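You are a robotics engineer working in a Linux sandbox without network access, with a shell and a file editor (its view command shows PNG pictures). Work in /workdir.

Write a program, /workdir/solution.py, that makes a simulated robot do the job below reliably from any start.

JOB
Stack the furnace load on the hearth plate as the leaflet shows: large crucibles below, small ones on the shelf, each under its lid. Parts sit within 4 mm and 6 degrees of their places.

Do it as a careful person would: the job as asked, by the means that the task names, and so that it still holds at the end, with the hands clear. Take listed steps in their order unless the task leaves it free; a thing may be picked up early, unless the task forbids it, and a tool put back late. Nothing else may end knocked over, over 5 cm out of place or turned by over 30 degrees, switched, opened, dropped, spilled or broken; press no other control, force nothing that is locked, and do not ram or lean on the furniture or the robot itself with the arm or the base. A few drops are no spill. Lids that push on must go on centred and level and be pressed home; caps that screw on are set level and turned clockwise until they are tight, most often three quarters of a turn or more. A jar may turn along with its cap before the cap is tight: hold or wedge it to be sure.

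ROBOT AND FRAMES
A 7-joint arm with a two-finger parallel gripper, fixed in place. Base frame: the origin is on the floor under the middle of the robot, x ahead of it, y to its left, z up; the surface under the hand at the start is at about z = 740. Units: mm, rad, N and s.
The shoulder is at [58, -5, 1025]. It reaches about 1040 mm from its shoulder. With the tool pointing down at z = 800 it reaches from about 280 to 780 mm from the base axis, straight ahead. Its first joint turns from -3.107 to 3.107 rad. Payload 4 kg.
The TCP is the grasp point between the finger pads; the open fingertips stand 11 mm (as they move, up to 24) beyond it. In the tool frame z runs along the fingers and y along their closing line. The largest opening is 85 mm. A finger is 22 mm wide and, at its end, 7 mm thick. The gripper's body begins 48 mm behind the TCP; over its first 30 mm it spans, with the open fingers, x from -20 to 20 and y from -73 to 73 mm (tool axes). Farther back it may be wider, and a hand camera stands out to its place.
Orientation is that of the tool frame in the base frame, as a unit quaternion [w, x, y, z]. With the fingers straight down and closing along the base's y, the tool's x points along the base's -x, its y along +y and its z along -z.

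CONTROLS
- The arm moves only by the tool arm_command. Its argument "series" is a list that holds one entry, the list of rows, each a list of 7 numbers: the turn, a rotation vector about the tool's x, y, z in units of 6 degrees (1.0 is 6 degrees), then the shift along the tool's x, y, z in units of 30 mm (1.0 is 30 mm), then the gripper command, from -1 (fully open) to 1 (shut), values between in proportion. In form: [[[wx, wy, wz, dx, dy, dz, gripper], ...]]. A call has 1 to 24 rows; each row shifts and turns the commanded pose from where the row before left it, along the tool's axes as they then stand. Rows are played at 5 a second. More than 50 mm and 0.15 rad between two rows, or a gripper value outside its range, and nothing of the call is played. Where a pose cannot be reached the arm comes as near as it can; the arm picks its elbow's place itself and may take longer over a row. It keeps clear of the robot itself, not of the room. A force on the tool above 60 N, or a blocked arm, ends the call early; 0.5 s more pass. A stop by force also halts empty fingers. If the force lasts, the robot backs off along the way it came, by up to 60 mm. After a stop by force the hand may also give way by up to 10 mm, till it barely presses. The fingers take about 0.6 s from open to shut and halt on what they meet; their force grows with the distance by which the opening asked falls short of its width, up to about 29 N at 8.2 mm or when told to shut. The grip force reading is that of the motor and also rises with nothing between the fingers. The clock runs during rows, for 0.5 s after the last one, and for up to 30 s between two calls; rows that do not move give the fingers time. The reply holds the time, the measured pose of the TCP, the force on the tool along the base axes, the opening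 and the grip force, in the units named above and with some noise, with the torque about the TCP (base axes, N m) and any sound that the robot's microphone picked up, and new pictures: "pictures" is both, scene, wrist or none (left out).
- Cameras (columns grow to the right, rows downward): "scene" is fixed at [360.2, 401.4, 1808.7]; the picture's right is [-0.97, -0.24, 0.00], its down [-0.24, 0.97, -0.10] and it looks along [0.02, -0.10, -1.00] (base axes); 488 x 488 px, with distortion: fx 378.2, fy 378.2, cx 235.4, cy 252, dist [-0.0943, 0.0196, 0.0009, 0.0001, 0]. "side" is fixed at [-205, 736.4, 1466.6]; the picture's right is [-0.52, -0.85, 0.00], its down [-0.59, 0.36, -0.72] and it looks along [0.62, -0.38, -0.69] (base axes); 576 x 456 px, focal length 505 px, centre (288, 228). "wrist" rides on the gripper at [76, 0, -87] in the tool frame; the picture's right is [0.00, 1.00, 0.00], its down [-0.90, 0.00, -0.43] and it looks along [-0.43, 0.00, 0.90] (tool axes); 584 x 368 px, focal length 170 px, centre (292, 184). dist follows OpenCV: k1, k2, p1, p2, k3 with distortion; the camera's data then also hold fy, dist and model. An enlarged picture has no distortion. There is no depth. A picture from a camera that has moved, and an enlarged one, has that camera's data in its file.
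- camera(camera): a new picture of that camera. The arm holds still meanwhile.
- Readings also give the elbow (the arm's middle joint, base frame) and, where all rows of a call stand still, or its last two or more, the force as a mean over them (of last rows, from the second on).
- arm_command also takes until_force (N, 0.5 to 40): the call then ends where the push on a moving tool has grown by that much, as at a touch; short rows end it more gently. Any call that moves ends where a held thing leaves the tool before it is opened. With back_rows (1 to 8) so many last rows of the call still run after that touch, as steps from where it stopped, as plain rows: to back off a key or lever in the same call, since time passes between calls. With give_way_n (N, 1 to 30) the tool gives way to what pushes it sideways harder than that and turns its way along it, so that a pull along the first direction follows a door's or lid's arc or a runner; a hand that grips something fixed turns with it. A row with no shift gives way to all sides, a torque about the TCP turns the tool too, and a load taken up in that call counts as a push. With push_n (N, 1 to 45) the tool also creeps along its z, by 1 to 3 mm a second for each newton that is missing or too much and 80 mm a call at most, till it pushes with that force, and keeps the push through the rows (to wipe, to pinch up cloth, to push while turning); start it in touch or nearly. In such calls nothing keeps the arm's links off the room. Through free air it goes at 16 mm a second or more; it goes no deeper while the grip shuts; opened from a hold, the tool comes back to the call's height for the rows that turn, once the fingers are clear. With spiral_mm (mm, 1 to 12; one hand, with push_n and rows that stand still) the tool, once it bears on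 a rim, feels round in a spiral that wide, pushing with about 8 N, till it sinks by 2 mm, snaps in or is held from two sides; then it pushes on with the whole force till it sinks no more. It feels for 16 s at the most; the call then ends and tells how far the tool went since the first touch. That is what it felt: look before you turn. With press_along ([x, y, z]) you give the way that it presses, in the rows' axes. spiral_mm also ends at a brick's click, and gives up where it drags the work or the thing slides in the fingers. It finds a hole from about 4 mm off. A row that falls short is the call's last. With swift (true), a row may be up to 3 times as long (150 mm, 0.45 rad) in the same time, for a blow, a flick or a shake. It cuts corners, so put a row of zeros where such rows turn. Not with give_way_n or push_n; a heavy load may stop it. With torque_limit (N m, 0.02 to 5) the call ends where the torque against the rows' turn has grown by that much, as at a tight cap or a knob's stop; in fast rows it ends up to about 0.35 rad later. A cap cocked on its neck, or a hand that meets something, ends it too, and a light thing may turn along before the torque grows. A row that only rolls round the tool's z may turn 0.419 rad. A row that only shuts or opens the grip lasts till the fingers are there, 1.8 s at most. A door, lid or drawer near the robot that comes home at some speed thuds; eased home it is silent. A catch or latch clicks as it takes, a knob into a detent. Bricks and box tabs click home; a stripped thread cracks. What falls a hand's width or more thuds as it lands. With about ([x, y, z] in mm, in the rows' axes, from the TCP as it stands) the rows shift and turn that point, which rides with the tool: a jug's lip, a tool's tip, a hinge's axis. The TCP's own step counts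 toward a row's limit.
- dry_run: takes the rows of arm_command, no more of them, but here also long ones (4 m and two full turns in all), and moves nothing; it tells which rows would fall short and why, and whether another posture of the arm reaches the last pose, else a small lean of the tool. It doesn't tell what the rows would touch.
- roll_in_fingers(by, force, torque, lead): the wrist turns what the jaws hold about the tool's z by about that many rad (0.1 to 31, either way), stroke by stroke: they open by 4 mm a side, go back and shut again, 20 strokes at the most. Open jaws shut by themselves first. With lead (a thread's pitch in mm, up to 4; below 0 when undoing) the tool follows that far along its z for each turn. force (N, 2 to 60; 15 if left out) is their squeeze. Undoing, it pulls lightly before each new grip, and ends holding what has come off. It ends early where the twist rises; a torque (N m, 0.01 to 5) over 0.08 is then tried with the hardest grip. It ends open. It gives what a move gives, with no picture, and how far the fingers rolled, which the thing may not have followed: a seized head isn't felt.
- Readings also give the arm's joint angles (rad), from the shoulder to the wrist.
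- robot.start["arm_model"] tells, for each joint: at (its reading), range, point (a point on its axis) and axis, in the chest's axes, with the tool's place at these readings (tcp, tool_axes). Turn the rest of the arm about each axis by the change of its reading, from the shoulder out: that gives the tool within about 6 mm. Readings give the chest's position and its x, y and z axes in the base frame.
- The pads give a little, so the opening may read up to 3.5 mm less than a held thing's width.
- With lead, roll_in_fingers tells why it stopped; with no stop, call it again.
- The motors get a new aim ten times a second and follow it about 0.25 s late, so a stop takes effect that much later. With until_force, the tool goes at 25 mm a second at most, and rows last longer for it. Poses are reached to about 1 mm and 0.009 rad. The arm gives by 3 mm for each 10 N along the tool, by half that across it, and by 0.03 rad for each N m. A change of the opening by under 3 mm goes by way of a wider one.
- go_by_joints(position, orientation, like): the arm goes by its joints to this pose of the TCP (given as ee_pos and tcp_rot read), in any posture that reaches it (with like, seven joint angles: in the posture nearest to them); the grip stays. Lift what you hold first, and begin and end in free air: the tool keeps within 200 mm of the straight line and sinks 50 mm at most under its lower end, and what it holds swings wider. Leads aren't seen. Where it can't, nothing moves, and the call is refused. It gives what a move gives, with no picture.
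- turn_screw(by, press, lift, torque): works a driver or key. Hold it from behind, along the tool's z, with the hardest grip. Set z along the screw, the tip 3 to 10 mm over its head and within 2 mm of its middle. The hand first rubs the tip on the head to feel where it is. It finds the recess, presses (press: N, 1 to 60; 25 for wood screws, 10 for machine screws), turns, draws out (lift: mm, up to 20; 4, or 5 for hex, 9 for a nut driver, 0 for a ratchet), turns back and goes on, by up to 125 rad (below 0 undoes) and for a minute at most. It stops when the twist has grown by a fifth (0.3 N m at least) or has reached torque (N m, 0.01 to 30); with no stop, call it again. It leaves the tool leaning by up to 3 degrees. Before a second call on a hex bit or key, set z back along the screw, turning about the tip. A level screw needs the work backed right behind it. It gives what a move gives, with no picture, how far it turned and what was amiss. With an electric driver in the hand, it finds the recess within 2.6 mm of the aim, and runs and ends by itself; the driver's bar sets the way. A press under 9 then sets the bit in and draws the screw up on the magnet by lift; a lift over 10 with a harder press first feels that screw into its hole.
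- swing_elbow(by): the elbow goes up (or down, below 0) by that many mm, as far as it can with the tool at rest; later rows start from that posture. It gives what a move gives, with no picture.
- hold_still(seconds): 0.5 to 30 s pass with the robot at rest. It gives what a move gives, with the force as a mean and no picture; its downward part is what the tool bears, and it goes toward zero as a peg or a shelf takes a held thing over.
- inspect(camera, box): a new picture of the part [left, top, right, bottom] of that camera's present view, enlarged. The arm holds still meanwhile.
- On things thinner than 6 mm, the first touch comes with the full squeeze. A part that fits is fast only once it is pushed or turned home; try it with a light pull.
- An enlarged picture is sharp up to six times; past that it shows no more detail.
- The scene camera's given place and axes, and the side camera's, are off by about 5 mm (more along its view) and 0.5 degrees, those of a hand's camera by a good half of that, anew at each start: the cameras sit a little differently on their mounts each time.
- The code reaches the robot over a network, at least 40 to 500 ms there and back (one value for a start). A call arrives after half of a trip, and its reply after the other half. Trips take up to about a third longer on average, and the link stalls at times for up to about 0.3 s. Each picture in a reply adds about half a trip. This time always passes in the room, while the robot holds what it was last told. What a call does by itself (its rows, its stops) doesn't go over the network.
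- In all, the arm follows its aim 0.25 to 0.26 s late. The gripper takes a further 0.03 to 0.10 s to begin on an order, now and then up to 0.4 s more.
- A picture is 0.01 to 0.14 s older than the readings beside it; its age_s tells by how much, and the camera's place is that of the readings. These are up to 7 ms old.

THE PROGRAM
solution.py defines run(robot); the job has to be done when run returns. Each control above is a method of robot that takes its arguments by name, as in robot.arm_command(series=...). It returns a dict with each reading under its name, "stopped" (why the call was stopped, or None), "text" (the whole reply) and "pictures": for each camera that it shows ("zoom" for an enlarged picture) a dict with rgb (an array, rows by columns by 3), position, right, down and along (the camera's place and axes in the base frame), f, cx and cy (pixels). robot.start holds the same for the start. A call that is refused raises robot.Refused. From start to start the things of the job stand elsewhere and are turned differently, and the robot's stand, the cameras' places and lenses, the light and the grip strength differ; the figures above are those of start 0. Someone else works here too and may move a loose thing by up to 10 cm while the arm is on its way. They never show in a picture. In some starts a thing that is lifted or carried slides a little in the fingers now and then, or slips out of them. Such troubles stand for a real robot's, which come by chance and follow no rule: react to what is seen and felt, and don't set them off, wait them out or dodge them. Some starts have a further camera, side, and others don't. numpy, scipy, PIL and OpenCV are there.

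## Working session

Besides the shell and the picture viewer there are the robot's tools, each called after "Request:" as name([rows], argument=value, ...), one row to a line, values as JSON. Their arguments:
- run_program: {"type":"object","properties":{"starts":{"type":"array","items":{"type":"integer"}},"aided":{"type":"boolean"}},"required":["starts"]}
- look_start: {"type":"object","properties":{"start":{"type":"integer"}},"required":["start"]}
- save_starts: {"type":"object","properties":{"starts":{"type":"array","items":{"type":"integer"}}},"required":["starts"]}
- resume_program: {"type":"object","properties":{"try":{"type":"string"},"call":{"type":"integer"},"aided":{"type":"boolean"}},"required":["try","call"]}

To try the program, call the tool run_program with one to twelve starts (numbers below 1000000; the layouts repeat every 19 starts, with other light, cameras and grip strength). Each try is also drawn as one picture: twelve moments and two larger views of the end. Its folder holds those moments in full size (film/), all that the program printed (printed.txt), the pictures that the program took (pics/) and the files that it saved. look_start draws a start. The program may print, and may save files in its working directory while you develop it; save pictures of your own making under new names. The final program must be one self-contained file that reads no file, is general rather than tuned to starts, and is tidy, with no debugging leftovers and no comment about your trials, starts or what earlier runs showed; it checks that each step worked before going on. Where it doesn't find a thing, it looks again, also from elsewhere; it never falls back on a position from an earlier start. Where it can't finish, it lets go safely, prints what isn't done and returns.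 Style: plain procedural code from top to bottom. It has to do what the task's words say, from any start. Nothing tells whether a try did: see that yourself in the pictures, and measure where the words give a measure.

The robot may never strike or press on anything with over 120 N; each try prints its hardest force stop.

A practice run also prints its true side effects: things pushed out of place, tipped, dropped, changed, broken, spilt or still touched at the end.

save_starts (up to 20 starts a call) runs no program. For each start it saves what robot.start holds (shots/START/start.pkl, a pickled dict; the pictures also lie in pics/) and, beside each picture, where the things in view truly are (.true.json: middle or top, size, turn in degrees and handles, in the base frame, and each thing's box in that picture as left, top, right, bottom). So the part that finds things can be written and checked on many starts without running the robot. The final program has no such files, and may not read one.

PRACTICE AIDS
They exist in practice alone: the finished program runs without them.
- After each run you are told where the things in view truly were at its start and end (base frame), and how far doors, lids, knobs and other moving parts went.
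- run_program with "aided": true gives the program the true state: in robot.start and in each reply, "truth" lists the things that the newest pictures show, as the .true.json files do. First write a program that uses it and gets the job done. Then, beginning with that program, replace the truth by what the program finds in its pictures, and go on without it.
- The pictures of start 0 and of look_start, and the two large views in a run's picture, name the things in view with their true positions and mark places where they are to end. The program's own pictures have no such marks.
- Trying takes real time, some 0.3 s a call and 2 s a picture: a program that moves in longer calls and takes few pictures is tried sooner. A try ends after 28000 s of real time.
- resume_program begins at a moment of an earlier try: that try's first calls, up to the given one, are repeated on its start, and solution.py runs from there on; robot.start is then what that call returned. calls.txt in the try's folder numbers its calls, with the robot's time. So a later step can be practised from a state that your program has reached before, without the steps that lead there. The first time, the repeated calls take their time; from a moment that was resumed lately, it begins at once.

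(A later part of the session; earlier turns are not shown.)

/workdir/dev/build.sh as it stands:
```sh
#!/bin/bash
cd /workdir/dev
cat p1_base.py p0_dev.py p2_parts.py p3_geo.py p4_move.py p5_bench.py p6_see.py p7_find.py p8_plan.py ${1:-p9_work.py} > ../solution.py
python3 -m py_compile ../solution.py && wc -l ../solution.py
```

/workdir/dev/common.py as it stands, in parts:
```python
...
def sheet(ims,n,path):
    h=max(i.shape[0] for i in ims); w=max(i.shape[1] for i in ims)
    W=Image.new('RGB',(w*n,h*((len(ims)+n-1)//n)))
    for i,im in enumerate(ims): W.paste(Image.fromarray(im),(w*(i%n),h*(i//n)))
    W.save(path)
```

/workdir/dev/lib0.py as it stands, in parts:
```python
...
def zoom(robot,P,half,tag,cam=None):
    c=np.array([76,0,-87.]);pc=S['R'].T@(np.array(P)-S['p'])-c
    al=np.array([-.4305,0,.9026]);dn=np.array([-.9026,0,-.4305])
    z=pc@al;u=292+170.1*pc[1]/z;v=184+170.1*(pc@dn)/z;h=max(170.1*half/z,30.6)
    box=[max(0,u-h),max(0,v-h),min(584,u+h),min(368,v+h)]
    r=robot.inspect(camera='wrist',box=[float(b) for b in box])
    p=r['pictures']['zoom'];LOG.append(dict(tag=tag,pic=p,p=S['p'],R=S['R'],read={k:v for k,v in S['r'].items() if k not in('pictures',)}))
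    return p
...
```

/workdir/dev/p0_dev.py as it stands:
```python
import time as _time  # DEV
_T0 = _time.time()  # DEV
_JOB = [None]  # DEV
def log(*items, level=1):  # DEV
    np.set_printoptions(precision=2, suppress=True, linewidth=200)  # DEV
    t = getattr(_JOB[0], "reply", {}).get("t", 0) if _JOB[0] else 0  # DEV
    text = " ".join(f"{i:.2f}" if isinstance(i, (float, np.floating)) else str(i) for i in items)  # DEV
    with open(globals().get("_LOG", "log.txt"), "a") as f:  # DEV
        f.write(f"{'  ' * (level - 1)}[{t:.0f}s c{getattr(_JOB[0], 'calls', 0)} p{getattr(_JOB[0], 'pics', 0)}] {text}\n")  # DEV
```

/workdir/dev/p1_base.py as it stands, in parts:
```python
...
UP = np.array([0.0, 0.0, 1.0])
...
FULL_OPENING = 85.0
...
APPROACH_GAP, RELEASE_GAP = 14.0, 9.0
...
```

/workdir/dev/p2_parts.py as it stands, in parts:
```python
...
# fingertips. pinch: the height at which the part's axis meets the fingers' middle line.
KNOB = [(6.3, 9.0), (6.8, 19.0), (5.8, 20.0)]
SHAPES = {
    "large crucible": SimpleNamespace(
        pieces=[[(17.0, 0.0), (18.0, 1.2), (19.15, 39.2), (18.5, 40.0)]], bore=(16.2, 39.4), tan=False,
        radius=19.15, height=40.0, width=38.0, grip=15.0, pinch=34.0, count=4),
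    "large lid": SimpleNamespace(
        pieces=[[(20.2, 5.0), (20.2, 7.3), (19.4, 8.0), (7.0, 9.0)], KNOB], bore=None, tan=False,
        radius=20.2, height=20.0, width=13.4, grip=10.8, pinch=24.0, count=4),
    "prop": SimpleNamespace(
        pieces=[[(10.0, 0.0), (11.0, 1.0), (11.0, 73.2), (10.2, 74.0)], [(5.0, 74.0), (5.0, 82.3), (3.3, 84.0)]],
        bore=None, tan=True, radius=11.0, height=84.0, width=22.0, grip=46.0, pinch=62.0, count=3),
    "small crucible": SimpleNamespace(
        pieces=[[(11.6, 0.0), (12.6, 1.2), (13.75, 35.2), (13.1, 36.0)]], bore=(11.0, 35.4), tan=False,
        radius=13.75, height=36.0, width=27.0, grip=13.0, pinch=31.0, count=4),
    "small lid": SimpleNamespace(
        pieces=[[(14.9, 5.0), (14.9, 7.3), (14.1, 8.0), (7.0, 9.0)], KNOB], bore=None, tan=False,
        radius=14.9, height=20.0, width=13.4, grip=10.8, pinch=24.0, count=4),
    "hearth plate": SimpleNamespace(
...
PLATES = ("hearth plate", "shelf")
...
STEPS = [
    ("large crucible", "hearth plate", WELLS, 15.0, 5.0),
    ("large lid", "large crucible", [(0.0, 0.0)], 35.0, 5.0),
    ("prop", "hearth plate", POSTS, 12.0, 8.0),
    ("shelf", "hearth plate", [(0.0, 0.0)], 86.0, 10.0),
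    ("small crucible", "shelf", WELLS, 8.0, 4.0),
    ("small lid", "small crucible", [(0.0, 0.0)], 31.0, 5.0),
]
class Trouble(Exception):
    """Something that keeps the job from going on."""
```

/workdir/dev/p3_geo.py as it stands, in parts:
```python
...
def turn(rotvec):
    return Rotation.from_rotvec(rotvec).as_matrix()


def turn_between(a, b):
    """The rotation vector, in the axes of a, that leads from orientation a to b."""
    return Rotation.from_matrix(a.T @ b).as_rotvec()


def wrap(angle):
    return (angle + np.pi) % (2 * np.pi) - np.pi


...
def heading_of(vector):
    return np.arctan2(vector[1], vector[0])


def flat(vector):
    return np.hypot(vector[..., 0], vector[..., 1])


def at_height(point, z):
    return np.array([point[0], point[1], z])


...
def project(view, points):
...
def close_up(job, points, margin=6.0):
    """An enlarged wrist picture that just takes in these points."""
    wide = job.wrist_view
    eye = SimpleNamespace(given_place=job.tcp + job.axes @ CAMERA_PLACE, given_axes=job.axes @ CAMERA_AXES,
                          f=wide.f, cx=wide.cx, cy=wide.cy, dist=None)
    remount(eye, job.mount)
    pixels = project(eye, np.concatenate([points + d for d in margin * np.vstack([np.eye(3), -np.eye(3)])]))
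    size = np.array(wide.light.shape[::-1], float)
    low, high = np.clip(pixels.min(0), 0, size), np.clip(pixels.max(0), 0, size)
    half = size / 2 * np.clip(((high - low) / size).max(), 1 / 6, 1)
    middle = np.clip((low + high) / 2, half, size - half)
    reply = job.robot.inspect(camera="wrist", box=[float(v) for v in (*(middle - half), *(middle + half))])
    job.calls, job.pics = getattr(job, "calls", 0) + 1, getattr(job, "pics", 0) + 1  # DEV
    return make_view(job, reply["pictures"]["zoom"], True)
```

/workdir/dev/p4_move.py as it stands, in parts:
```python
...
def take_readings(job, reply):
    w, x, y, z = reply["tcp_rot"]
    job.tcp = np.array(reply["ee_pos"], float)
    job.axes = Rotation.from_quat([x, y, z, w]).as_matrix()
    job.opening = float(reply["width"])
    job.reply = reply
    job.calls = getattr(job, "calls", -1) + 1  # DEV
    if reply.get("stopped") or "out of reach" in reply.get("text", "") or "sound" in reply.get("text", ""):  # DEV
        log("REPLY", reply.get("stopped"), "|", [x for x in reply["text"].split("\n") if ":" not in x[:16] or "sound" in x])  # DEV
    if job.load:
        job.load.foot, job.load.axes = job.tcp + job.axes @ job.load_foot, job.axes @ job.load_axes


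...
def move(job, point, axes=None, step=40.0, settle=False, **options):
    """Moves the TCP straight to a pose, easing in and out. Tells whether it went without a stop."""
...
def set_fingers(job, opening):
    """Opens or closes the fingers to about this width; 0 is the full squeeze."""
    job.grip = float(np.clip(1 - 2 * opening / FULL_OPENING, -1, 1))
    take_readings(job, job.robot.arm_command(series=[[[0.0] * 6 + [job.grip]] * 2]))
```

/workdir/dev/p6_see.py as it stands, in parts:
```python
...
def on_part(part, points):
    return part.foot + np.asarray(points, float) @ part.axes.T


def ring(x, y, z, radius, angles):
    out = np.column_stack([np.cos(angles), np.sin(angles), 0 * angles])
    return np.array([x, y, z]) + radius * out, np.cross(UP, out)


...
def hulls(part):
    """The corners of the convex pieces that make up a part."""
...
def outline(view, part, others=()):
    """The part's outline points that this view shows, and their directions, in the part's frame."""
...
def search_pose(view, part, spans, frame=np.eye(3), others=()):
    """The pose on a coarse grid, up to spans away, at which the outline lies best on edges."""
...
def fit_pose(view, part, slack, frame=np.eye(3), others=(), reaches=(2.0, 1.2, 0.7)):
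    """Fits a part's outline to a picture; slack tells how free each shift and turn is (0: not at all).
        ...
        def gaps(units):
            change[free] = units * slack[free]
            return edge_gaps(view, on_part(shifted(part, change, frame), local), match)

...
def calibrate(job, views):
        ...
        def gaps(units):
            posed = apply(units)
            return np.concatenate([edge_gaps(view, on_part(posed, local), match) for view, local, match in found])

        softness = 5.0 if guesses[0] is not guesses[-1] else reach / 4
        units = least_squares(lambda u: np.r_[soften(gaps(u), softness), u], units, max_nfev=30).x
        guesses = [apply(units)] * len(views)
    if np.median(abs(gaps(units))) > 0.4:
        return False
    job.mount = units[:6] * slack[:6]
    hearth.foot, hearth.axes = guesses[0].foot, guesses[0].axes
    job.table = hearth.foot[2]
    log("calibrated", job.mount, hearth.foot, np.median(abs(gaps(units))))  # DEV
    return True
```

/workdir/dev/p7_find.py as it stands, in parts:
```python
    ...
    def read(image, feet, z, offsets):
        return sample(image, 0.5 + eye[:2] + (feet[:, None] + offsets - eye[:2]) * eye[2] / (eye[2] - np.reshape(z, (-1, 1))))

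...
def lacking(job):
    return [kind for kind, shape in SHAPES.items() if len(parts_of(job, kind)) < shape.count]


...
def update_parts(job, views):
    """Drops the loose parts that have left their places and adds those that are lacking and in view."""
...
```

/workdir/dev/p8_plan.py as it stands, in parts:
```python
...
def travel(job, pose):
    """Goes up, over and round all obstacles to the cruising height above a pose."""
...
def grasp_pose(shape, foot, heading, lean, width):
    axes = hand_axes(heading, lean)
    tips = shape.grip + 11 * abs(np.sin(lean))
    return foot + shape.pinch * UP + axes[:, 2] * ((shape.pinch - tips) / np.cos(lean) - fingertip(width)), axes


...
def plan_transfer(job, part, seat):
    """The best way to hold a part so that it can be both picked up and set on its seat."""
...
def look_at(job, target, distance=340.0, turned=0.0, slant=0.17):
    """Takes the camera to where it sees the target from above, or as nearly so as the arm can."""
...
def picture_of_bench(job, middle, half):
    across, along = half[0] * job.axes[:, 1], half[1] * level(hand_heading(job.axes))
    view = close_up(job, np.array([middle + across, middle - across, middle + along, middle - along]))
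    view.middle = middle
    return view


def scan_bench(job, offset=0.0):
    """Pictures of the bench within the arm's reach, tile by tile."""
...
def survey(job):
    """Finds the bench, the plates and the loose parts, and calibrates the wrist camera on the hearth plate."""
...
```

```bash
cd /workdir/dev; ls ../runs/006_start5 ../runs/006_start5/film | head -30 | tr '\n' ' '; python3 - <<'EOF'
s=open('p2_parts.py').read()
s=s.replace("KNOB = [(6.3, 9.0), (6.8, 19.0), (5.8, 20.0)]","KNOB = [(6.2, 9.5), (6.8, 18.9), (5.8, 20.0)]")
s=s.replace("[[(17.0, 0.0), (18.0, 1.2), (19.15, 39.2), (18.5, 40.0)]], bore=(16.2, 39.4)","[[(16.2, 0.0), (17.6, 1.9), (19.0, 39.6), (18.6, 40.0)]], bore=(16.1, 39.6)")
s=s.replace("radius=19.15","radius=19.0").replace("width=38.0","width=37.6")
s=s.replace("[(20.2, 5.0), (20.2, 7.3), (19.4, 8.0), (7.0, 9.0)]","[(20.05, 6.0), (20.05, 8.15), (19.2, 9.0), (7.0, 9.5)]").replace("radius=20.2","radius=20.0")
s=s.replace("[(10.0, 0.0), (11.0, 1.0), (11.0, 73.2), (10.2, 74.0)], [(5.0, 74.0), (5.0, 82.3), (3.3, 84.0)]","[(9.8, 0.0), (11.1, 1.3), (11.0, 73.4), (10.4, 74.0)], [(5.0, 74.0), (5.0, 81.5), (2.8, 84.0)]")
s=s.replace("[[(11.6, 0.0), (12.6, 1.2), (13.75, 35.2), (13.1, 36.0)]], bore=(11.0, 35.4)","[[(11.2, 0.0), (12.4, 1.3), (13.85, 35.2), (13.1, 36.0)]], bore=(11.0, 35.3)").replace("radius=13.75","radius=13.85")
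s=s.replace("[(14.9, 5.0), (14.9, 7.3), (14.1, 8.0), (7.0, 9.0)]","[(14.8, 6.0), (14.8, 8.2), (14.0, 9.0), (7.0, 9.5)]").replace("radius=14.9","radius=14.8")
s=s.replace("grip=10.8","grip=11.3")
s=s.replace("WELLS, 15.0, 5.0","WELLS, 12.0, 8.0").replace("35.0, 5.0)","34.0, 6.0)").replace("WELLS, 8.0, 4.0","WELLS, 5.0, 7.0").replace("31.0, 5.0)","30.0, 6.0)")
s=s.replace("grip=15.0, pinch=34.0","grip=17.0, pinch=34.0").replace("grip=13.0, pinch=31.0","grip=15.0, pinch=31.0")
open('p2_parts.py','w').write(s)
s=open('p0_dev.py').read()
s+='''def snap(job, view, parts):  # DEV
    import pickle  # DEV
    im = view.rgb.astype(np.uint8)[..., ::-1].copy()  # DEV
    for p in parts:  # DEV
        for a, b in project(view, on_part(p, outline(view, p, job.parts)[0])) * 16 - 8:  # DEV
            cv2.circle(im, (int(a), int(b)), 12, (255, 0, 255), -1, cv2.LINE_AA, 4)  # DEV
    cv2.imwrite(f"ov_{job.pics:03d}.jpg", im)  # DEV
def keep(job):  # DEV
    import pickle  # DEV
    with open("states.pkl", "ab") as f:  # DEV
        pickle.dump({k: v for k, v in vars(job).items() if k in ("pics", "parts", "hearth", "mount", "opening", "load", "load_foot", "load_axes", "table", "tcp", "axes")}, f)  # DEV
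'''
open('p0_dev.py','w').write(s)
s=open('p3_geo.py').read()
s=s.replace("""getattr(job, "pics", 0) + 1  # DEV
""","""getattr(job, "pics", 0) + 1  # DEV
    keep(job)  # DEV
""")
open('p3_geo.py','w').write(s)
s=open('p4_move.py').read()
i=s.index('    if reply.get("stopped") or');j=s.index('    if job.load:')
s=s[:i]+'''    _t = reply.get("text", "")  # DEV
    if (reply.get("stopped") and "as much as was asked" not in _t) or "out of reach" in _t or "sound" in _t or "heard" in _t:  # DEV
        log("REPLY", [x for x in _t.split("\\n") if x.split(":")[0] not in ("t", "ee_pos", "tcp_rot", "contact_force", "ft_torque", "grasp_force", "elbow", "chest position", "chest axes")])  # DEV
'''+s[j:]
open('p4_move.py','w').write(s)
s=open('p6_see.py').read()
s=s.replace("""    log("calibrated", job.mount, hearth.foot, np.median(abs(gaps(units))))  # DEV\n""","""    log("calibrated", job.mount, hearth.foot)  # DEV\n""")
open('p6_see.py','w').write(s)
EOF
cat > p9_work.py <<'EOF'
# ---------------------------------------------------------------- picking up

def hold(job, part, tcp, axes):
    """Notes where the part sits in the hand, given the hand's pose that goes with the part's."""
    job.load, job.load_foot, job.load_axes = part, (part.foot - tcp) @ axes, axes.T @ part.axes


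def adopt(part, fitted):
    part.foot, part.axes = fitted.foot, fitted.axes


def look_around(job, point):
    """A picture of the bench round a point; tells whether all loose parts there are as they were known."""
    before = {part.identity for part in job.parts}
    update_parts(job, [picture_of_bench(job, at_height(point, job.table), (170, 110))])
    return before == {part.identity for part in job.parts}


def search_for(job, kind, attempt):
    """Looks for a part that is lacking: round the hand first, then all over the bench."""
    set_fingers(job, FULL_OPENING)
    middle = at_height(job.tcp, job.table)
    for turned in (0.0, 1.2, -1.2):
        if kind in lacking(job) and look_at(job, middle, 300.0, turned):
            update_parts(job, [picture_of_bench(job, middle, (250, 160))])
    if kind in lacking(job):
        update_parts(job, scan_bench(job, 35.0 * (attempt % 3)))


def locate(job, view, part, span):
    """Fits a standing part to a picture, up to span away from where it was thought to be."""
    turning = span / 150 if part.kind in PLATES else 0
    found = search_pose(view, part, (span, span, 0, 0, 0, turning), others=job.parts)
    found, support = fit_pose(view, found, (3, 3, 0.1, 0, 0, turning), others=job.parts)
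    log("locate", part.kind, found.foot - part.foot, support, level=2)  # DEV
    if support > 0.55:
        adopt(part, found)
    return support > 0.55


def pick_up(job, plan):
    """Takes a last look at the part from just above it, grips it and checks the grip."""
    part, shape = plan.part, plan.part.shape
    heading = heading_of(part.axes[:, 0])
    tcp, axes = grasp_pose(shape, part.foot, plan.pick, plan.lean, plan.width)
    above = shape.height - shape.grip + 10
    if not move(job, tcp + above * UP, axes, settle=True):
        return False
    view = close_up(job, np.concatenate(hulls(part)), 12.0)
    found = locate(job, view, part, 6.0)
    snap(job, view, [part])  # DEV
    if not found:
        return False
    turned = wrap(heading_of(part.axes[:, 0]) - heading)
    tcp, axes = grasp_pose(shape, part.foot, plan.pick + turned, plan.lean, plan.width)
    bias = view.tcp - job.tcp
    move(job, tcp - bias + (above - 7) * UP, axes)
    if not move(job, tcp - bias + 3 * UP, axes, until_force=5.0):
        return False
    move(job, tcp - bias)
    log("grip at", (job.tcp + bias - tcp) @ axes, "bias", bias, level=2)  # DEV
    set_fingers(job, 0.0)
    log("width", job.opening, job.reply["grasp_force"], np.array(job.reply["contact_force"]), level=2)  # DEV
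    if not -4.5 < job.opening - plan.width < 2.5:
        set_fingers(job, plan.width + APPROACH_GAP)
        return False
    hold(job, part, job.tcp + bias, job.axes)
    job.load_foot[1] = 0.0
    job.load_width = job.opening
    move(job, job.tcp + 14 * UP, step=7.0)
    return True


# ---------------------------------------------------------------- setting down

def seat_foot(seat):
    return on_part(seat.support, seat.offset)


def still_held(job):
    return job.opening > job.load_width - 2.5


def see_load(job, view):
    """Measures how the load sits in the fingers. Tells whether it was seen there."""
    load, frame = job.load, view.tool_axes
    load.foot, load.axes = view.tcp + frame @ job.load_foot, frame @ job.load_axes
    slack = (2, 0.5, 0.5, 0.005, 0.001 * load.shape.height, 0.01 * (load.kind in PLATES))
    fits = [fit_pose(view, load, slack, frame)]
    if fits[0][1] < 0.85:
        slid = search_pose(view, load, (6, 0, 8, 0, 0.2, 0), frame)
        fits.append(fit_pose(view, slid, np.array(slack) * (1, 1, 4, 1, 4, 1), frame))
    found, support = max(fits, key=lambda fit: fit[1] + 0.05 * (fit is fits[0]))
    log("load", (found.foot - load.foot) @ frame, "tilt", turn_between(load.axes, found.axes) @ load.axes.T @ frame * 57.3, "y", (found.foot - view.tcp) @ frame[:, 1], np.array([f[1] for f in fits]), level=2)  # DEV
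    if support > 0.5:
        adopt(load, found)
        hold(job, load, view.tcp, frame)
    return support > 0.5


def picture_of_seat(job, seat, around):
    rim = ring(*seat_foot(seat) + seat.depth * UP, job.load.shape.radius + around, np.arange(8) * np.pi / 4)[0]
    return close_up(job, np.concatenate([*hulls(job.load), *([] if job.load.kind in PLATES else [rim])]), 8.0)


def aim(job, seat, height):
    """The hand's pose that stands the load upright at this height above its seat."""
    correction = np.cross(job.load.axes[:, 2], seat.support.axes[:, 2])
    if job.load.kind in PLATES:
        correction += wrap(heading_of(job.hearth.axes[:, 0]) - heading_of(job.load.axes[:, 0])) * UP
    axes = turn(correction) @ job.axes
    return seat_foot(seat) + height * UP - axes @ job.load_foot, axes


def lower_into(job, seat):
    """Steps down to the rim, making up for the arm's errors, and goes on by feel. Tells whether the load sank in."""
    move(job, *aim(job, seat, seat.depth + 7))
    for height in (4.0, 2.5, 1.8, 1.5):
        miss = job.load.foot - seat_foot(seat)
        log("miss", height, miss, level=2)  # DEV
        if flat(miss) < 0.55 and miss[2] < seat.depth + 5:
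            break
        move(job, job.tcp - miss * (0.6, 0.6, 1) + (seat.depth + height) * UP)
    left = (job.load.foot - seat_foot(seat))[2]
    for push in range(3):
        before = left
        move(job, job.tcp - (left + 1.5) * UP, step=0.9, until_force=4.0)
        left = (job.load.foot - seat_foot(seat))[2]
        log("down", job.load.foot - seat_foot(seat), np.array(job.reply["contact_force"]), bool(job.reply["stopped"]), level=2)  # DEV
        if left < 1.0 or left > before - 0.6:
            break
    return left < 2.0


def set_down(job, plan):
    """Carries the load to its seat, lines it up by sight and lowers it until it stands."""
    seat = plan.seat
    pose = grasp_pose(job.load.shape, seat_foot(seat), plan.place, plan.lean, plan.width)
    if not travel(job, pose) or not still_held(job):
        return False
    view = picture_of_seat(job, seat, 20.0)
    see_load(job, view)
    if job.load.kind not in PLATES:
        locate(job, view, seat.support, 6.0)
    snap(job, view, [job.load, seat.support])  # DEV
    for attempt in range(4):
        move(job, *aim(job, seat, seat.depth + 16), settle=True)
        view = picture_of_seat(job, seat, 3.0)
        seen = see_load(job, view)
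        if seat.support.kind not in PLATES:
            locate(job, view, seat.support, 2.0)
        snap(job, view, [job.load, seat.support])  # DEV
        if seen:
            hold(job, job.load, job.tcp, job.axes)
        if not still_held(job):
            return False
        if lower_into(job, seat):
            return True
    return False


def release(job, plan):
    """Opens the fingers, backs away and checks by sight that the part sits on its seat."""
    part, seat = job.load, plan.seat
    job.load = None
    part.foot, part.axes = seat_foot(seat), seat.support.axes
    set_fingers(job, plan.width + RELEASE_GAP)
    move(job, job.tcp + (part.shape.height - part.shape.grip + 12) * UP, step=15.0, settle=True)
    view = close_up(job, np.concatenate(hulls(part)), 10.0)
    found, support = fit_pose(view, part, (2, 2, 2, 0.03, 0.03, 0.02 * (part.kind in PLATES)), others=job.parts)
    log("seated", part.kind, found.foot - part.foot, "tilt", found.axes[:2, 2] * 57.3, support)  # DEV
    locate(job, view, part, 2.0)
    snap(job, view, [part])  # DEV
    part.seat = seat


def stack(job, kind, seats):
    """Fetches parts of one kind until all these seats are filled."""
    for attempt in range(4 * len(seats) + 4):
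        free = [seat for seat in seats if all(part.seat is not seat for part in job.parts)]
        if not free:
            return
        if kind in lacking(job):
            search_for(job, kind, attempt)
        loose = sorted((part for part in parts_of(job, kind) if part.seat is None), key=lambda p: flat(p.foot - job.tcp))
        plan = next((plan for part in loose for plan in [plan_transfer(job, part, free[0])] if plan.merit > 0), None)
        if plan is None:
            continue
        log("PLAN", kind, plan.part.foot, "lean", plan.lean, "merits", np.array(plan.dev), "headings", np.degrees([plan.pick, plan.place]))  # DEV
        set_fingers(job, plan.width + APPROACH_GAP)
        travel(job, grasp_pose(plan.part.shape, plan.part.foot, plan.pick, plan.lean, plan.width))
        if not look_around(job, plan.part.foot):
            continue
        if not pick_up(job, plan):
            travel(job, (job.tcp, job.axes))
            look_around(job, plan.part.foot)
            continue
        if not set_down(job, plan):
            if not still_held(job):  # DEV
                set_fingers(job, 85); job.load = None; m = at_height(job.tcp, job.table); look_at(job, m, 260.0); picture_of_bench(job, m, (200, 120))  # DEV
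            raise Trouble(f"a {kind} could not be set down")
        release(job, plan)
    raise Trouble(f"not every {kind} is in its place")


def run(robot):
    job = SimpleNamespace(robot=robot, grip=-1.0, mount=np.zeros(6), table=740.0, parts=[], hearth=None, load=None)
    _JOB[0] = job  # DEV
    take_readings(job, robot.start)
    try:
        survey(job)
        import pickle  # DEV
        pickle.dump({k: v for k, v in vars(job).items() if k not in ("robot", "reply")}, open("job.pkl", "wb"))  # DEV
        for kind, support_kind, places, rise, depth in STEPS:
            stack(job, kind, [SimpleNamespace(support=support, offset=(x, y, rise), depth=depth)
                              for support in parts_of(job, support_kind) for x, y in places])
        print("The furnace load is stacked.")
    except Trouble as trouble:
        print("Not done:", trouble)
    travel(job, (job.tcp + 60 * UP, job.axes))
EOF
./build.sh
```

```text
../runs/006_start5: calls.txt film film.png job.pkl log.txt pics printed.txt solution.py  ../runs/006_start5/film: 00_0s.png 01_25s.png 02_72s.png 03_95s.png 04_119s.png 05_151s.png 06_210s.png 07_264s.png 08_328s.png 09_405s.png 10_556s.png 11_645s.png 1189 ../solution.py
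```

Request:
run_program(starts=[0,1,2,3,4,6])

```text
start 0: the program ran to its end; ended at 621 s after 495 calls; force stops 0; side effects: none; picture: runs/007_start0/film.png
truly, at the start (base frame, mm): hearth plate middle [444.0, 427.0, 750.0], turned -45.0 degrees; furnace shelf middle [326.0, 334.0, 754.0], turned -48.0 degrees; shelf prop middle [449.0, 590.0, 782.0], turned -147.0 degrees; shelf prop middle [623.0, 439.0, 782.0], turned 120.0 degrees; shelf prop middle [370.0, 693.0, 782.0], turned -1.0 degrees; large crucible middle [160.0, 422.0, 760.0], turned -66.0 degrees; large crucible lid middle [215.0, 454.0, 750.0], turned 40.0 degrees; large crucible middle [194.0, 569.0, 760.0], turned 44.0 degrees; large crucible lid middle [87.0, 503.0, 750.0], turned 73.0 degrees; large crucible middle [301.0, 541.0, 760.0], turned 49.0 degrees; large crucible lid middle [353.0, 604.0, 750.0], turned 162.0 degrees; large crucible middle [304.0, 644.0, 760.0], turned -131.0 degrees; large crucible lid middle [253.0, 607.0, 750.0], turned 42.0 degrees; small crucible middle [545.0, 185.0, 758.0], turned 1.0 degrees; small crucible lid middle [501.0, 225.0, 750.0], turned 176.0 degrees; small crucible middle [616.0, 107.0, 758.0], turned 25.0 degrees
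truly, at the end (base frame, mm): hearth plate middle [444.0, 427.0, 750.0], turned -45.0 degrees; furnace shelf middle [444.0, 428.0, 840.0], turned -46.0 degrees; shelf prop middle [501.0, 371.0, 794.0], turned -161.0 degrees; shelf prop middle [419.0, 514.0, 794.0], turned 150.0 degrees; shelf prop middle [357.0, 455.0, 794.0], turned 44.0 degrees; large crucible middle [443.0, 382.0, 772.0], turned -51.0 degrees; large crucible lid middle [444.0, 471.0, 796.0], turned 11.0 degrees; large crucible middle [399.0, 428.0, 772.0], turned 11.0 degrees; large crucible lid middle [443.0, 382.0, 796.0], turned 28.0 degrees; large crucible middle [444.0, 472.0, 772.0], turned 34.0 degrees; large crucible lid middle [400.0, 429.0, 796.0], turned 148.0 degrees; large crucible middle [489.0, 427.0, 772.0], turned -131.0 degrees; large crucible lid middle [489.0, 428.0, 796.0], turned 12.0 degrees; small crucible middle [398.0, 428.0, 849.0], turned 30.0 degrees; small crucible lid middle [491.0, 428.0, 871.0], turned -169.0 degrees; small crucible middle [443.0, 384.0, 849.0], turned 43.0 degrees
The furnace load is stacked.

start 1: the program ran to its end; ended at 577 s after 491 calls; force stops 0; side effects: none; picture: runs/007_start1/film.png
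truly, at the start (base frame, mm): hearth plate middle [558.0, 334.0, 750.0], turned -44.0 degrees; furnace shelf middle [487.0, 196.0, 754.0], turned -43.0 degrees; shelf prop middle [567.0, 500.0, 782.0], turned -156.0 degrees; shelf prop middle [619.0, 440.0, 782.0], turned 39.0 degrees; shelf prop middle [669.0, 223.0, 782.0], turned 24.0 degrees; large crucible middle [315.0, 277.0, 760.0], turned -42.0 degrees; large crucible lid middle [379.0, 339.0, 750.0], turned 28.0 degrees; large crucible middle [224.0, 375.0, 760.0], turned 150.0 degrees; large crucible lid middle [306.0, 390.0, 750.0], turned -71.0 degrees; large crucible middle [393.0, 435.0, 760.0], turned -28.0 degrees; large crucible lid middle [439.0, 519.0, 750.0], turned -34.0 degrees; large crucible middle [335.0, 491.0, 760.0], turned 83.0 degrees; large crucible lid middle [463.0, 658.0, 750.0], turned 100.0 degrees; small crucible middle [633.0, 86.0, 758.0], turned 128.0 degrees; small crucible lid middle [639.0, -47.0, 750.0], turned -114.0 degrees; small crucible middle [641.0, 160.0, 758.0], turned 22.0 degrees
truly, at the end (base frame, mm): hearth plate middle [558.0, 334.0, 750.0], turned -44.0 degrees; furnace shelf middle [557.0, 334.0, 840.0], turned -44.0 degrees; shelf prop middle [616.0, 279.0, 794.0], turned -172.0 degrees; shelf prop middle [470.0, 359.0, 794.0], turned -6.0 degrees; shelf prop middle [530.0, 419.0, 794.0], turned 99.0 degrees; large crucible middle [512.0, 332.0, 772.0], turned -57.0 degrees; large crucible lid middle [604.0, 334.0, 796.0], turned 13.0 degrees; large crucible middle [559.0, 288.0, 772.0], turned 89.0 degrees; large crucible lid middle [512.0, 332.0, 796.0], turned -101.0 degrees; large crucible middle [556.0, 378.0, 772.0], turned -42.0 degrees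; large crucible lid middle [556.0, 378.0, 796.0], turned -49.0 degrees; large crucible middle [603.0, 334.0, 772.0], turned 23.0 degrees; large crucible lid middle [558.0, 288.0, 796.0], turned 69.0 degrees; small crucible middle [559.0, 288.0, 849.0], turned 157.0 degrees; small crucible lid middle [556.0, 380.0, 871.0], turned -69.0 degrees; small crucible middle [512.0, 334.0, 849.0], turned 36.0 degrees
The furnace load is stacked.

start 2: the program ran to its end; ended at 773 s after 507 calls; force stops 0; side effects: none; picture: runs/007_start2/film.png
truly, at the start (base frame, mm): hearth plate middle [395.0, 555.0, 750.0], turned -40.0 degrees; furnace shelf middle [281.0, 409.0, 754.0], turned -38.0 degrees; shelf prop middle [340.0, 702.0, 782.0], turned -120.0 degrees; shelf prop middle [503.0, 368.0, 782.0], turned -65.0 degrees; shelf prop middle [470.0, 324.0, 782.0], turned -53.0 degrees; large crucible middle [62.0, 570.0, 760.0], turned 66.0 degrees; large crucible lid middle [174.0, 531.0, 750.0], turned -168.0 degrees; large crucible middle [121.0, 619.0, 760.0], turned -40.0 degrees; large crucible lid middle [-11.0, 615.0, 750.0], turned -23.0 degrees; large crucible middle [234.0, 600.0, 760.0], turned 23.0 degrees; large crucible lid middle [276.0, 651.0, 750.0], turned 33.0 degrees; large crucible middle [276.0, 790.0, 760.0], turned -102.0 degrees; large crucible lid middle [240.0, 727.0, 750.0], turned -8.0 degrees; small crucible middle [636.0, 277.0, 758.0], turned -22.0 degrees; small crucible lid middle [388.0, 317.0, 750.0], turned -47.0 degrees; small crucible middle [517.0, 448.0, 758.0], turned 132.0 degrees
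truly, at the end (base frame, mm): hearth plate middle [395.0, 555.0, 750.0], turned -40.0 degrees; furnace shelf middle [395.0, 557.0, 840.0], turned -40.0 degrees; shelf prop middle [457.0, 504.0, 794.0], turned -165.0 degrees; shelf prop middle [361.0, 639.0, 794.0], turned -20.0 degrees; shelf prop middle [306.0, 574.0, 794.0], turned 22.0 degrees; large crucible middle [398.0, 511.0, 772.0], turned 66.0 degrees; large crucible lid middle [390.0, 599.0, 796.0], turned 177.0 degrees; large crucible middle [349.0, 551.0, 772.0], turned -70.0 degrees; large crucible lid middle [398.0, 511.0, 796.0], turned -53.0 degrees; large crucible middle [390.0, 599.0, 772.0], turned 9.0 degrees; large crucible lid middle [441.0, 560.0, 796.0], turned 18.0 degrees; large crucible middle [440.0, 560.0, 772.0], turned -73.0 degrees; large crucible lid middle [349.0, 551.0, 796.0], turned -22.0 degrees; small crucible middle [399.0, 512.0, 849.0], turned 8.0 degrees; small crucible lid middle [400.0, 512.0, 871.0], turned -32.0 degrees; small crucible middle [391.0, 603.0, 849.0], turned 87.0 degrees
The furnace load is stacked.

start 3: the program ran to its end; ended at 666 s after 496 calls; force stops 0; side effects: fl small lid3 is still touched; picture: runs/007_start3/film.png
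truly, at the start (base frame, mm): hearth plate middle [405.0, 467.0, 750.0], turned -45.0 degrees; furnace shelf middle [298.0, 378.0, 754.0], turned -45.0 degrees; shelf prop middle [520.0, 387.0, 782.0], turned 168.0 degrees; shelf prop middle [375.0, 274.0, 782.0], turned 129.0 degrees; shelf prop middle [488.0, 556.0, 782.0], turned 74.0 degrees; large crucible middle [178.0, 454.0, 760.0], turned 43.0 degrees; large crucible lid middle [196.0, 557.0, 750.0], turned 64.0 degrees; large crucible middle [227.0, 662.0, 760.0], turned 179.0 degrees; large crucible lid middle [375.0, 643.0, 750.0], turned -103.0 degrees; large crucible middle [287.0, 618.0, 760.0], turned -58.0 degrees; large crucible lid middle [39.0, 570.0, 750.0], turned -45.0 degrees; large crucible middle [296.0, 734.0, 760.0], turned -8.0 degrees; large crucible lid middle [129.0, 522.0, 750.0], turned 3.0 degrees; small crucible middle [525.0, 299.0, 758.0], turned -151.0 degrees; small crucible lid middle [693.0, 338.0, 750.0], turned 33.0 degrees; small crucible middle [742.0, 457.0, 758.0], turned -82.0 degrees
truly, at the end (base frame, mm): hearth plate middle [405.0, 467.0, 750.0], turned -45.0 degrees; furnace shelf middle [405.0, 468.0, 840.0], turned -45.0 degrees; shelf prop middle [462.0, 411.0, 794.0], turned 168.0 degrees; shelf prop middle [318.0, 495.0, 794.0], turned -156.0 degrees; shelf prop middle [379.0, 553.0, 794.0], turned 119.0 degrees; large crucible middle [359.0, 467.0, 772.0], turned 27.0 degrees; large crucible lid middle [407.0, 514.0, 796.0], turned 48.0 degrees; large crucible middle [451.0, 469.0, 772.0], turned -165.0 degrees; large crucible lid middle [405.0, 422.0, 796.0], turned -119.0 degrees; large crucible middle [406.0, 513.0, 772.0], turned -73.0 degrees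; large crucible lid middle [359.0, 467.0, 796.0], turned -74.0 degrees; large crucible middle [405.0, 421.0, 772.0], turned -98.0 degrees; large crucible lid middle [451.0, 468.0, 796.0], turned -28.0 degrees; small crucible middle [406.0, 514.0, 849.0], turned -121.0 degrees; small crucible lid middle [693.0, 338.0, 750.0], turned 33.0 degrees; small crucible middle [402.0, 430.0, 849.0], turned -38.0 degrees
Not done: a small lid could not be set down

start 4: the program ran to its end; ended at 570 s after 503 calls; force stops 0; side effects: none; picture: runs/007_start4/film.png
truly, at the start (base frame, mm): hearth plate middle [432.0, 520.0, 750.0], turned -47.0 degrees; furnace shelf middle [359.0, 375.0, 754.0], turned -53.0 degrees; shelf prop middle [432.0, 654.0, 782.0], turned -141.0 degrees; shelf prop middle [703.0, 333.0, 782.0], turned -108.0 degrees; shelf prop middle [578.0, 350.0, 782.0], turned -66.0 degrees; large crucible middle [43.0, 611.0, 760.0], turned 80.0 degrees; large crucible lid middle [270.0, 500.0, 750.0], turned 111.0 degrees; large crucible middle [196.0, 611.0, 760.0], turned -67.0 degrees; large crucible lid middle [169.0, 529.0, 750.0], turned -103.0 degrees; large crucible middle [288.0, 626.0, 760.0], turned 49.0 degrees; large crucible lid middle [362.0, 660.0, 750.0], turned 35.0 degrees; large crucible middle [310.0, 725.0, 760.0], turned 62.0 degrees; large crucible lid middle [254.0, 683.0, 750.0], turned 29.0 degrees; small crucible middle [445.0, 238.0, 758.0], turned 2.0 degrees; small crucible lid middle [614.0, 505.0, 750.0], turned -101.0 degrees; small crucible middle [655.0, 455.0, 758.0], turned -142.0 degrees
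truly, at the end (base frame, mm): hearth plate middle [432.0, 520.0, 750.0], turned -47.0 degrees; furnace shelf middle [433.0, 519.0, 840.0], turned -48.0 degrees; shelf prop middle [410.0, 608.0, 794.0], turned -126.0 degrees; shelf prop middle [348.0, 551.0, 794.0], turned -34.0 degrees; shelf prop middle [487.0, 461.0, 794.0], turned -51.0 degrees; large crucible middle [431.0, 475.0, 772.0], turned 65.0 degrees; large crucible lid middle [432.0, 565.0, 796.0], turned 112.0 degrees; large crucible middle [386.0, 522.0, 772.0], turned -84.0 degrees; large crucible lid middle [431.0, 476.0, 796.0], turned -133.0 degrees; large crucible middle [433.0, 566.0, 772.0], turned 33.0 degrees; large crucible lid middle [386.0, 521.0, 796.0], turned 35.0 degrees; large crucible middle [478.0, 518.0, 772.0], turned 63.0 degrees; large crucible lid middle [479.0, 518.0, 796.0], turned -1.0 degrees; small crucible middle [432.0, 474.0, 849.0], turned 17.0 degrees; small crucible lid middle [435.0, 565.0, 871.0], turned -102.0 degrees; small crucible middle [479.0, 517.0, 849.0], turned -141.0 degrees
The furnace load is stacked.

start 6: the program ran to its end; ended at 557 s after 370 calls; force stops 0; side effects: none; picture: runs/007_start6/film.png
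truly, at the start (base frame, mm): hearth plate middle [428.0, 519.0, 750.0], turned -47.0 degrees; furnace shelf middle [310.0, 424.0, 754.0], turned -40.0 degrees; shelf prop middle [452.0, 680.0, 782.0], turned 99.0 degrees; shelf prop middle [607.0, 335.0, 782.0], turned -138.0 degrees; shelf prop middle [535.0, 415.0, 782.0], turned 51.0 degrees; large crucible middle [129.0, 522.0, 760.0], turned -147.0 degrees; large crucible lid middle [256.0, 566.0, 750.0], turned 45.0 degrees; large crucible middle [172.0, 579.0, 760.0], turned -162.0 degrees; large crucible lid middle [37.0, 608.0, 750.0], turned 117.0 degrees; large crucible middle [306.0, 613.0, 760.0], turned -101.0 degrees; large crucible lid middle [224.0, 641.0, 750.0], turned -51.0 degrees; large crucible middle [322.0, 762.0, 760.0], turned 135.0 degrees; large crucible lid middle [283.0, 686.0, 750.0], turned -29.0 degrees; small crucible middle [534.0, 567.0, 758.0], turned 128.0 degrees; small crucible lid middle [496.0, 178.0, 750.0], turned 76.0 degrees; small crucible middle [504.0, 274.0, 758.0], turned -11.0 degrees
truly, at the end (base frame, mm): hearth plate middle [428.0, 519.0, 750.0], turned -47.0 degrees; furnace shelf middle [429.0, 520.0, 840.0], turned -47.0 degrees; shelf prop middle [482.0, 461.0, 794.0], turned 108.0 degrees; shelf prop middle [342.0, 550.0, 794.0], turned -49.0 degrees; shelf prop middle [404.0, 607.0, 794.0], turned 97.0 degrees; large crucible middle [426.0, 475.0, 772.0], turned -148.0 degrees; large crucible lid middle [474.0, 520.0, 796.0], turned 14.0 degrees; large crucible middle [383.0, 522.0, 772.0], turned -176.0 degrees; large crucible lid middle [426.0, 476.0, 796.0], turned 87.0 degrees; large crucible middle [431.0, 565.0, 772.0], turned -116.0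 degrees; large crucible lid middle [383.0, 523.0, 796.0], turned -66.0 degrees; large crucible middle [474.0, 519.0, 772.0], turned 165.0 degrees; large crucible lid middle [430.0, 565.0, 796.0], turned -43.0 degrees; small crucible middle [534.0, 567.0, 758.0], turned 128.0 degrees; small crucible lid middle [496.0, 178.0, 750.0], turned 76.0 degrees; small crucible middle [475.0, 518.0, 849.0], turned 4.0 degrees
Not done: not every small crucible is in its place
```

```bash
cd /workdir/runs; f() { grep -v "spot \|travel\|grip at\|miss" $1/log.txt | sed 's/merits.*//; s/\[[0-9]*s c\([0-9]*\) /[c\1 /' | cut -c1-150; }; f 007_start3 | awk '/PLAN shelf/{p=1} p' | grep -v "width\|locate shelf" | cut -c1-130 | head -90; echo; f 007_start6 | awk '/PLAN shelf/{p=1} p' | head -30
```

```text
[c274 p67] PLAN shelf [298.22 378.08 740.22] lean 0.00 
[c283 p70] gone shelf [298.22 378.08 740.22]
[c283 p70] plate shelf [261.47 372.63 738.84] 0.60 [np.float64(0.4246575342465753), np.float64(0.4050632911392405)]
[c286 p71] plate shelf [215.41 417.27 739.53] 0.95 [np.float64(0.9971751412429378), np.float64(0.7457627118644068)]
[c286 p71] PLAN shelf [215.41 417.27 740.22] lean 0.00 
  [c300 p74] load [-0.29 -0.08  0.41] tilt [-0.   -0.08  0.39] y -0.08 [0.97]
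  [c302 p75] load [-0.01  0.02  0.02] tilt [0.01 0.05 0.  ] y -0.06 [0.97]
  [c305 p75] down [-0.5   0.23 -1.13] [ 0.1  0.1 -3.6] False
[c308 p76] seated shelf [ 0.29  0.21 -0.62] tilt [-0.18 -0.  ] 0.99
[c308 p76] PLAN small crucible [525.71 298.43 740.22] lean 0.00 
  [c313 p78] locate small crucible [-0.62 -0.13 -0.03] 0.91
  [c322 p79] load [-0.33 -0.02  0.23] tilt [-0.08 -0.24 -0.  ] y -0.02 [0.87]
  [c324 p80] load [0.01 0.   0.01] tilt [-0.   -0.02 -0.  ] y -0.02 [0.89]
  [c328 p80] down [0.26 0.72 0.76] [-0.1  0.1  2.7] False
[c331 p81] seated small crucible [0.08 0.42 0.24] tilt [-0.02  0.13] 0.83
  [c331 p81] locate small crucible [0.02 0.38 0.02] 0.84
[c331 p81] PLAN small crucible [393.71 203.44 740.22] lean 0.00 
  [c337 p83] locate small crucible [-0.27 -0.16 -0.  ] 0.91
  [c345 p84] load [-0.19 -0.23 -0.1 ] tilt [ 0.21 -0.14  0.  ] y -0.23 [0.88]
  [c347 p85] load [-0.01 -0.    0.  ] tilt [ 0.06 -0.07  0.  ] y -0.23 [0.91]
  [c350 p85] down [0.85 0.1  0.75] [ 0.4 -0.1  1.2] True
[c353 p86] seated small crucible [0.71 0.28 0.54] tilt [-0.03 -0.01] 0.87
  [c353 p86] locate small crucible [0.47 0.07 0.03] 0.89
[c353 p86] PLAN small crucible [451.09 175.39 740.22] lean 0.00 
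  [c360 p88] locate small crucible [-0.06  0.28 -0.04] 0.94
  [c368 p89] load [-0.7  -0.07  0.23] tilt [ 0.15 -0.18 -0.  ] y -0.07 [0.86]
  [c370 p90] load [ 0.02 -0.06 -0.02] tilt [ 0.1 -0.   0. ] y -0.13 [0.9]
  [c373 p90] down [0.44 0.45 0.56] [-0.9 -0.7  0.6] True
[c376 p91] seated small crucible [-0.07  0.85  0.74] tilt [-0.02 -0.01] 0.82
  [c376 p91] locate small crucible [-0.39  0.55  0.04] 0.88
[c376 p91] PLAN small crucible [743.   456.14 740.22] lean 0.60 
  [c382 p93] locate small crucible [-0.73 -0.16 -0.  ] 0.69
  [c390 p94] load [ 1.64 -0.42 12.09] tilt [-0.05 12.62 -0.  ] y -0.42 [0.62 0.69]
  [c392 p95] load [ 1.04 -0.75  8.63] tilt [0.06 8.55 0.  ] y -1.17 [0.54 0.66]
  [c397 p95] down [-0.13 -0.8  -1.2 ] [ 0.5 -0.2 -0.6] False
[c400 p96] seated small crucible [-0.99  3.84 -0.27] tilt [-0.05  0.81] 0.29
  [c400 p96] locate small crucible [-1.09  4.84 -0.01] 0.32
[c400 p96] PLAN small lid [446.17 273.46 740.22] lean 0.00 
  [c405 p98] locate small lid [-0.03 -0.15 -0.01] 0.81
  [c414 p99] load [-0.39 -0.06 -0.08] tilt [ 0.02 -0.37  0.  ] y -0.06 [0.96]
  [c414 p99] locate small crucible [0.29 0.26 0.01] 1.00
  [c416 p100] load [ 0.04 -0.04 -0.06] tilt [ 0.02  0.05 -0.  ] y -0.10 [0.91]
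  [c416 p100] locate small crucible [ 0.02 -0.06  0.01] 0.91
  [c419 p100] down [ 0.31 -0.75  1.17] [-0.2 -1.1  1.2] True
  [c420 p100] down [ 0.41 -0.65  1.07] [-0.4 -1.5  2.8] False
[c423 p101] seated small lid [ 0.58 -1.13 -0.28] tilt [-1.09 -2.43] 0.72
  [c423 p101] locate small lid [ 0.71 -0.94  0.  ] 0.68
[c423 p101] PLAN small lid [566.66 354.27 740.22] lean 0.00 
  [c429 p103] locate small lid [-0.63 -0.38 -0.01] 0.78
  [c437 p104] load [-0.5   0.02 -0.64] tilt [ 0.01 -0.36  0.  ] y 0.02 [0.86]
  [c437 p104] locate small crucible [0.71 0.38 0.01] 0.91
  [c439 p105] load [ 0.21  0.   -0.46] tilt [-0.01 -0.39  0.  ] y 0.02 [0.93]
  [c439 p105] locate small crucible [-0.14  0.09  0.01] 0.91
  [c445 p105] down [ 0.33  0.4  -0.03] [-2.   0.2  3.9] False
[c448 p106] seated small lid [-1.58  0.38 -0.27] tilt [-1.1  -2.37] 0.70
  [c448 p106] locate small lid [-1.74  0.02 -0.01] 0.56
[c448 p106] PLAN small lid [502.08 245.84 740.22] lean 0.00 
  [c455 p108] locate small lid [ 0.03 -0.37 -0.01] 0.79
  [c463 p109] load [-0.11 -0.01  0.09] tilt [ 0.02 -0.24 -0.  ] y -0.01 [0.89]
  [c463 p109] locate small crucible [-3.18  5.2   0.  ] 0.16
  [c465 p110] load [-0.13  0.    0.09] tilt [ 0.02 -0.17  0.  ] y -0.01 [0.93]
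  [c465 p110] locate small crucible [ 0.78  4.21 -0.  ] 0.20
  [c471 p110] down [0.73 0.79 2.46] [ 0.4 -0.3  0.1] True
  [c472 p110] down [0.03 0.29 2.66] [0.6 0.1 0.4] True
  [c474 p111] load [-0.59 -0.44  0.03] tilt [ 0.   -0.05 -0.  ] y 0.02 [0.89]
  [c474 p111] locate small crucible [ 5.92  8.33 -0.  ] 0.20
  [c479 p111] down [-0.14  0.39  2.7 ] [-0.1 -0.2  0.3] True
  [c480 p111] down [0.16 0.69 2.8 ] [0.1 0.4 0.5] True
  [c482 p112] load [-0.62 -0.48  0.14] tilt [-0.   -0.17 -0.  ] y 0.03 [0.93]
  [c482 p112] locate small crucible [0.98 0.13 0.  ] 0.15
  [c487 p112] down [1.07 0.24 2.73] [-0.7 -0.5 -1. ] True
  [c488 p112] down [0.57 0.54 2.63] [ 1.  -1.2  0.6] True
  [c490 p113] load [-0.12 -0.53  0.06] tilt [-0.   -0.04 -0.  ] y 0.05 [0.98]
  [c490 p113] locate small crucible [ 0.65 -0.47  0.  ] 0.16
  [c493 p113] down [-0.29 -0.21  2.74] [0.5 0.1 1.4] True
  [c494 p113] down [-0.12 -0.05  2.64] [ 0.1 -0.5  1.1] True

[c278 p67] PLAN shelf [310.07 423.91 739.21] lean 0.00 
  [c284 p69] locate shelf [-0.24 -0.31 -0.59] 0.97
  [c288 p69] width 12.10 28.20 [ 1.  -0.6  0.9]
  [c293 p70] load [-0.61 -0.19  0.35] tilt [-0.1   0.06  0.09] y -0.19 [0.97]
  [c295 p71] load [ 0.08  0.02 -0.01] tilt [-0.04  0.01 -0.01] y -0.17 [0.97]
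  [c298 p71] down [ 1.25  0.33 -0.62] [ 0.6  0.7 -1.8] False
[c301 p72] seated shelf [ 0.79  0.34 -1.12] tilt [-0.19 -0.01] 0.98
  [c301 p72] locate shelf [ 0.58  0.45 -0.5 ] 0.97
[c301 p72] PLAN small crucible [639.81 401.27 739.21] lean 0.12 
  [c308 p74] locate small crucible [ 0.16  0.12 -0.03] 0.93
  [c312 p74] width 28.20 27.60 [ 0.1 -0.5  0.4]
  [c316 p75] load [-0.17 -0.33  0.29] tilt [ 0.07 -0.21 -0.  ] y -0.33 [0.85]
  [c316 p75] locate shelf [ 0.11 -0.19 -0.15] 0.78
  [c318 p76] load [-0.04 -0.06  0.11] tilt [ 0.12  0.07 -0.  ] y -0.39 [0.89]
  [c322 p76] down [ 0.42 -0.42  0.54] [ 0.  -0.7  1.3] False
[c325 p77] seated small crucible [ 0.5  -0.16  0.51] tilt [-0.02 -0.07] 0.90
  [c325 p77] locate small crucible [ 0.38 -0.41  0.03] 0.88
[c325 p77] PLAN small crucible [504.26 274.09 739.21] lean 0.00 
  [c330 p79] locate small crucible [-0.34  0.14 -0.02] 0.91
  [c334 p79] width 26.80 27.90 [ 0.4 -0.6  0.2]
  [c338 p80] load [-0.16  0.   -0.24] tilt [ 0.14 -0.03 -0.  ] y 0.00 [0.91]
  [c338 p80] locate shelf [ 0.06 -0.03 -0.1 ] 0.93
  [c340 p81] load [ 0.   -0.   -0.08] tilt [ 0.04 -0.15  0.  ] y 0.00 [0.91]
  [c343 p81] down [0.82 0.12 0.38] [-0.6 -0.3  2.6] False
[c346 p82] seated small crucible [0.61 0.01 0.34] tilt [0.09 0.12] 0.88
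  [c346 p82] locate small crucible [ 0.52 -0.05  0.02] 0.86
[c346 p82] PLAN small crucible [578.45 286.47 739.21] lean 0.00 
  [c353 p84] locate small crucible [-0.34  0.15 -0.05] 0.91
  [c357 p84] width 26.90 27.90 [ 0.3 -0.3  0.9]
  [c361 p85] load [-0.06  0.06  0.14] tilt [-0.04 -0.1  -0.  ] y 0.06 [0.88]
```

```bash
cd /workdir/dev; tail -5 ../runs/007_start6/log.txt | cut -c1-150; grep -A12 "p91\] PLAN" ../runs/007_start3/log.txt | cut -c1-150; cat > ov.py <<'EOF'
import sys,glob,common,numpy as np
from PIL import Image
ims=[]
for a in sys.argv[1:]:
    run,ns=a.split(':')
    files=sorted(glob.glob(f'../runs/{run}/pics/*zoom.png'))
    for n in ns.split(','):
        raw=n.endswith('r');n=int(n.rstrip('r'))
        f=glob.glob(f'../runs/{run}/ov_{n:03d}.jpg')
        ims.append(np.array(Image.open(f[0] if f and not raw else files[n-1]).convert('RGB')))
common.sheet(ims,2 if len(ims) in(2,4) else min(3,len(ims)),'/tmp/a.png')
EOF
python3 ov.py 007_start3:93,94,95,96,101,106
```

```text
  [542s c365 p86] miss 2.50 [-0.26 -0.02 10.4 ]
  [546s c366 p86] down [0.41 0.01 0.9 ] [-0.3 -0.2  0.5] True
[549s c369 p87] seated small crucible [ 0.55 -0.    0.35] tilt [0.13 0.08] 0.84
  [549s c369 p87] locate small crucible [ 0.47 -0.1   0.02] 0.86
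  [549s c369 p87] travel [384.7 522.6 963.4] via [] 12.00
[512s c376 p91] PLAN small crucible [743.   456.14 740.22] lean 0.60 merits [ 9.49 10.56] headings [ 75. 105.]
  [514s c377 p91] travel [741.21 449.44 865.17] via [array([550.36, 459.72, 920.26])] 12.00
  [521s c382 p93] locate small crucible [-0.73 -0.16 -0.  ] 0.69
  [525s c385 p93] grip at [-1.51 -0.26  1.74] bias [ 0.26 -0.5  -0.05]
  [526s c386 p93] width 27.40 31.10 [ 0.2 -0.5  0.9]
  [527s c387 p93] travel [407.02 415.48 922.06] via [] 12.00
  [533s c390 p94] load [ 1.64 -0.42 12.09] tilt [-0.05 12.62 -0.  ] y -0.42 [0.62 0.69]
  [533s c390 p94] locate shelf [0. 0. 0.] 0.00
  [534s c392 p95] load [ 1.04 -0.75  8.63] tilt [0.06 8.55 0.  ] y -1.17 [0.54 0.66]
  [536s c393 p95] miss 4.00 [ 0.7   0.11 14.7 ]
  [537s c394 p95] miss 2.50 [-0.43  0.5  11.1 ]
  [538s c395 p95] miss 1.80 [1.07 0.2  9.7 ]
  [539s c396 p95] miss 1.50 [-0.33  0.4   8.6 ]
```

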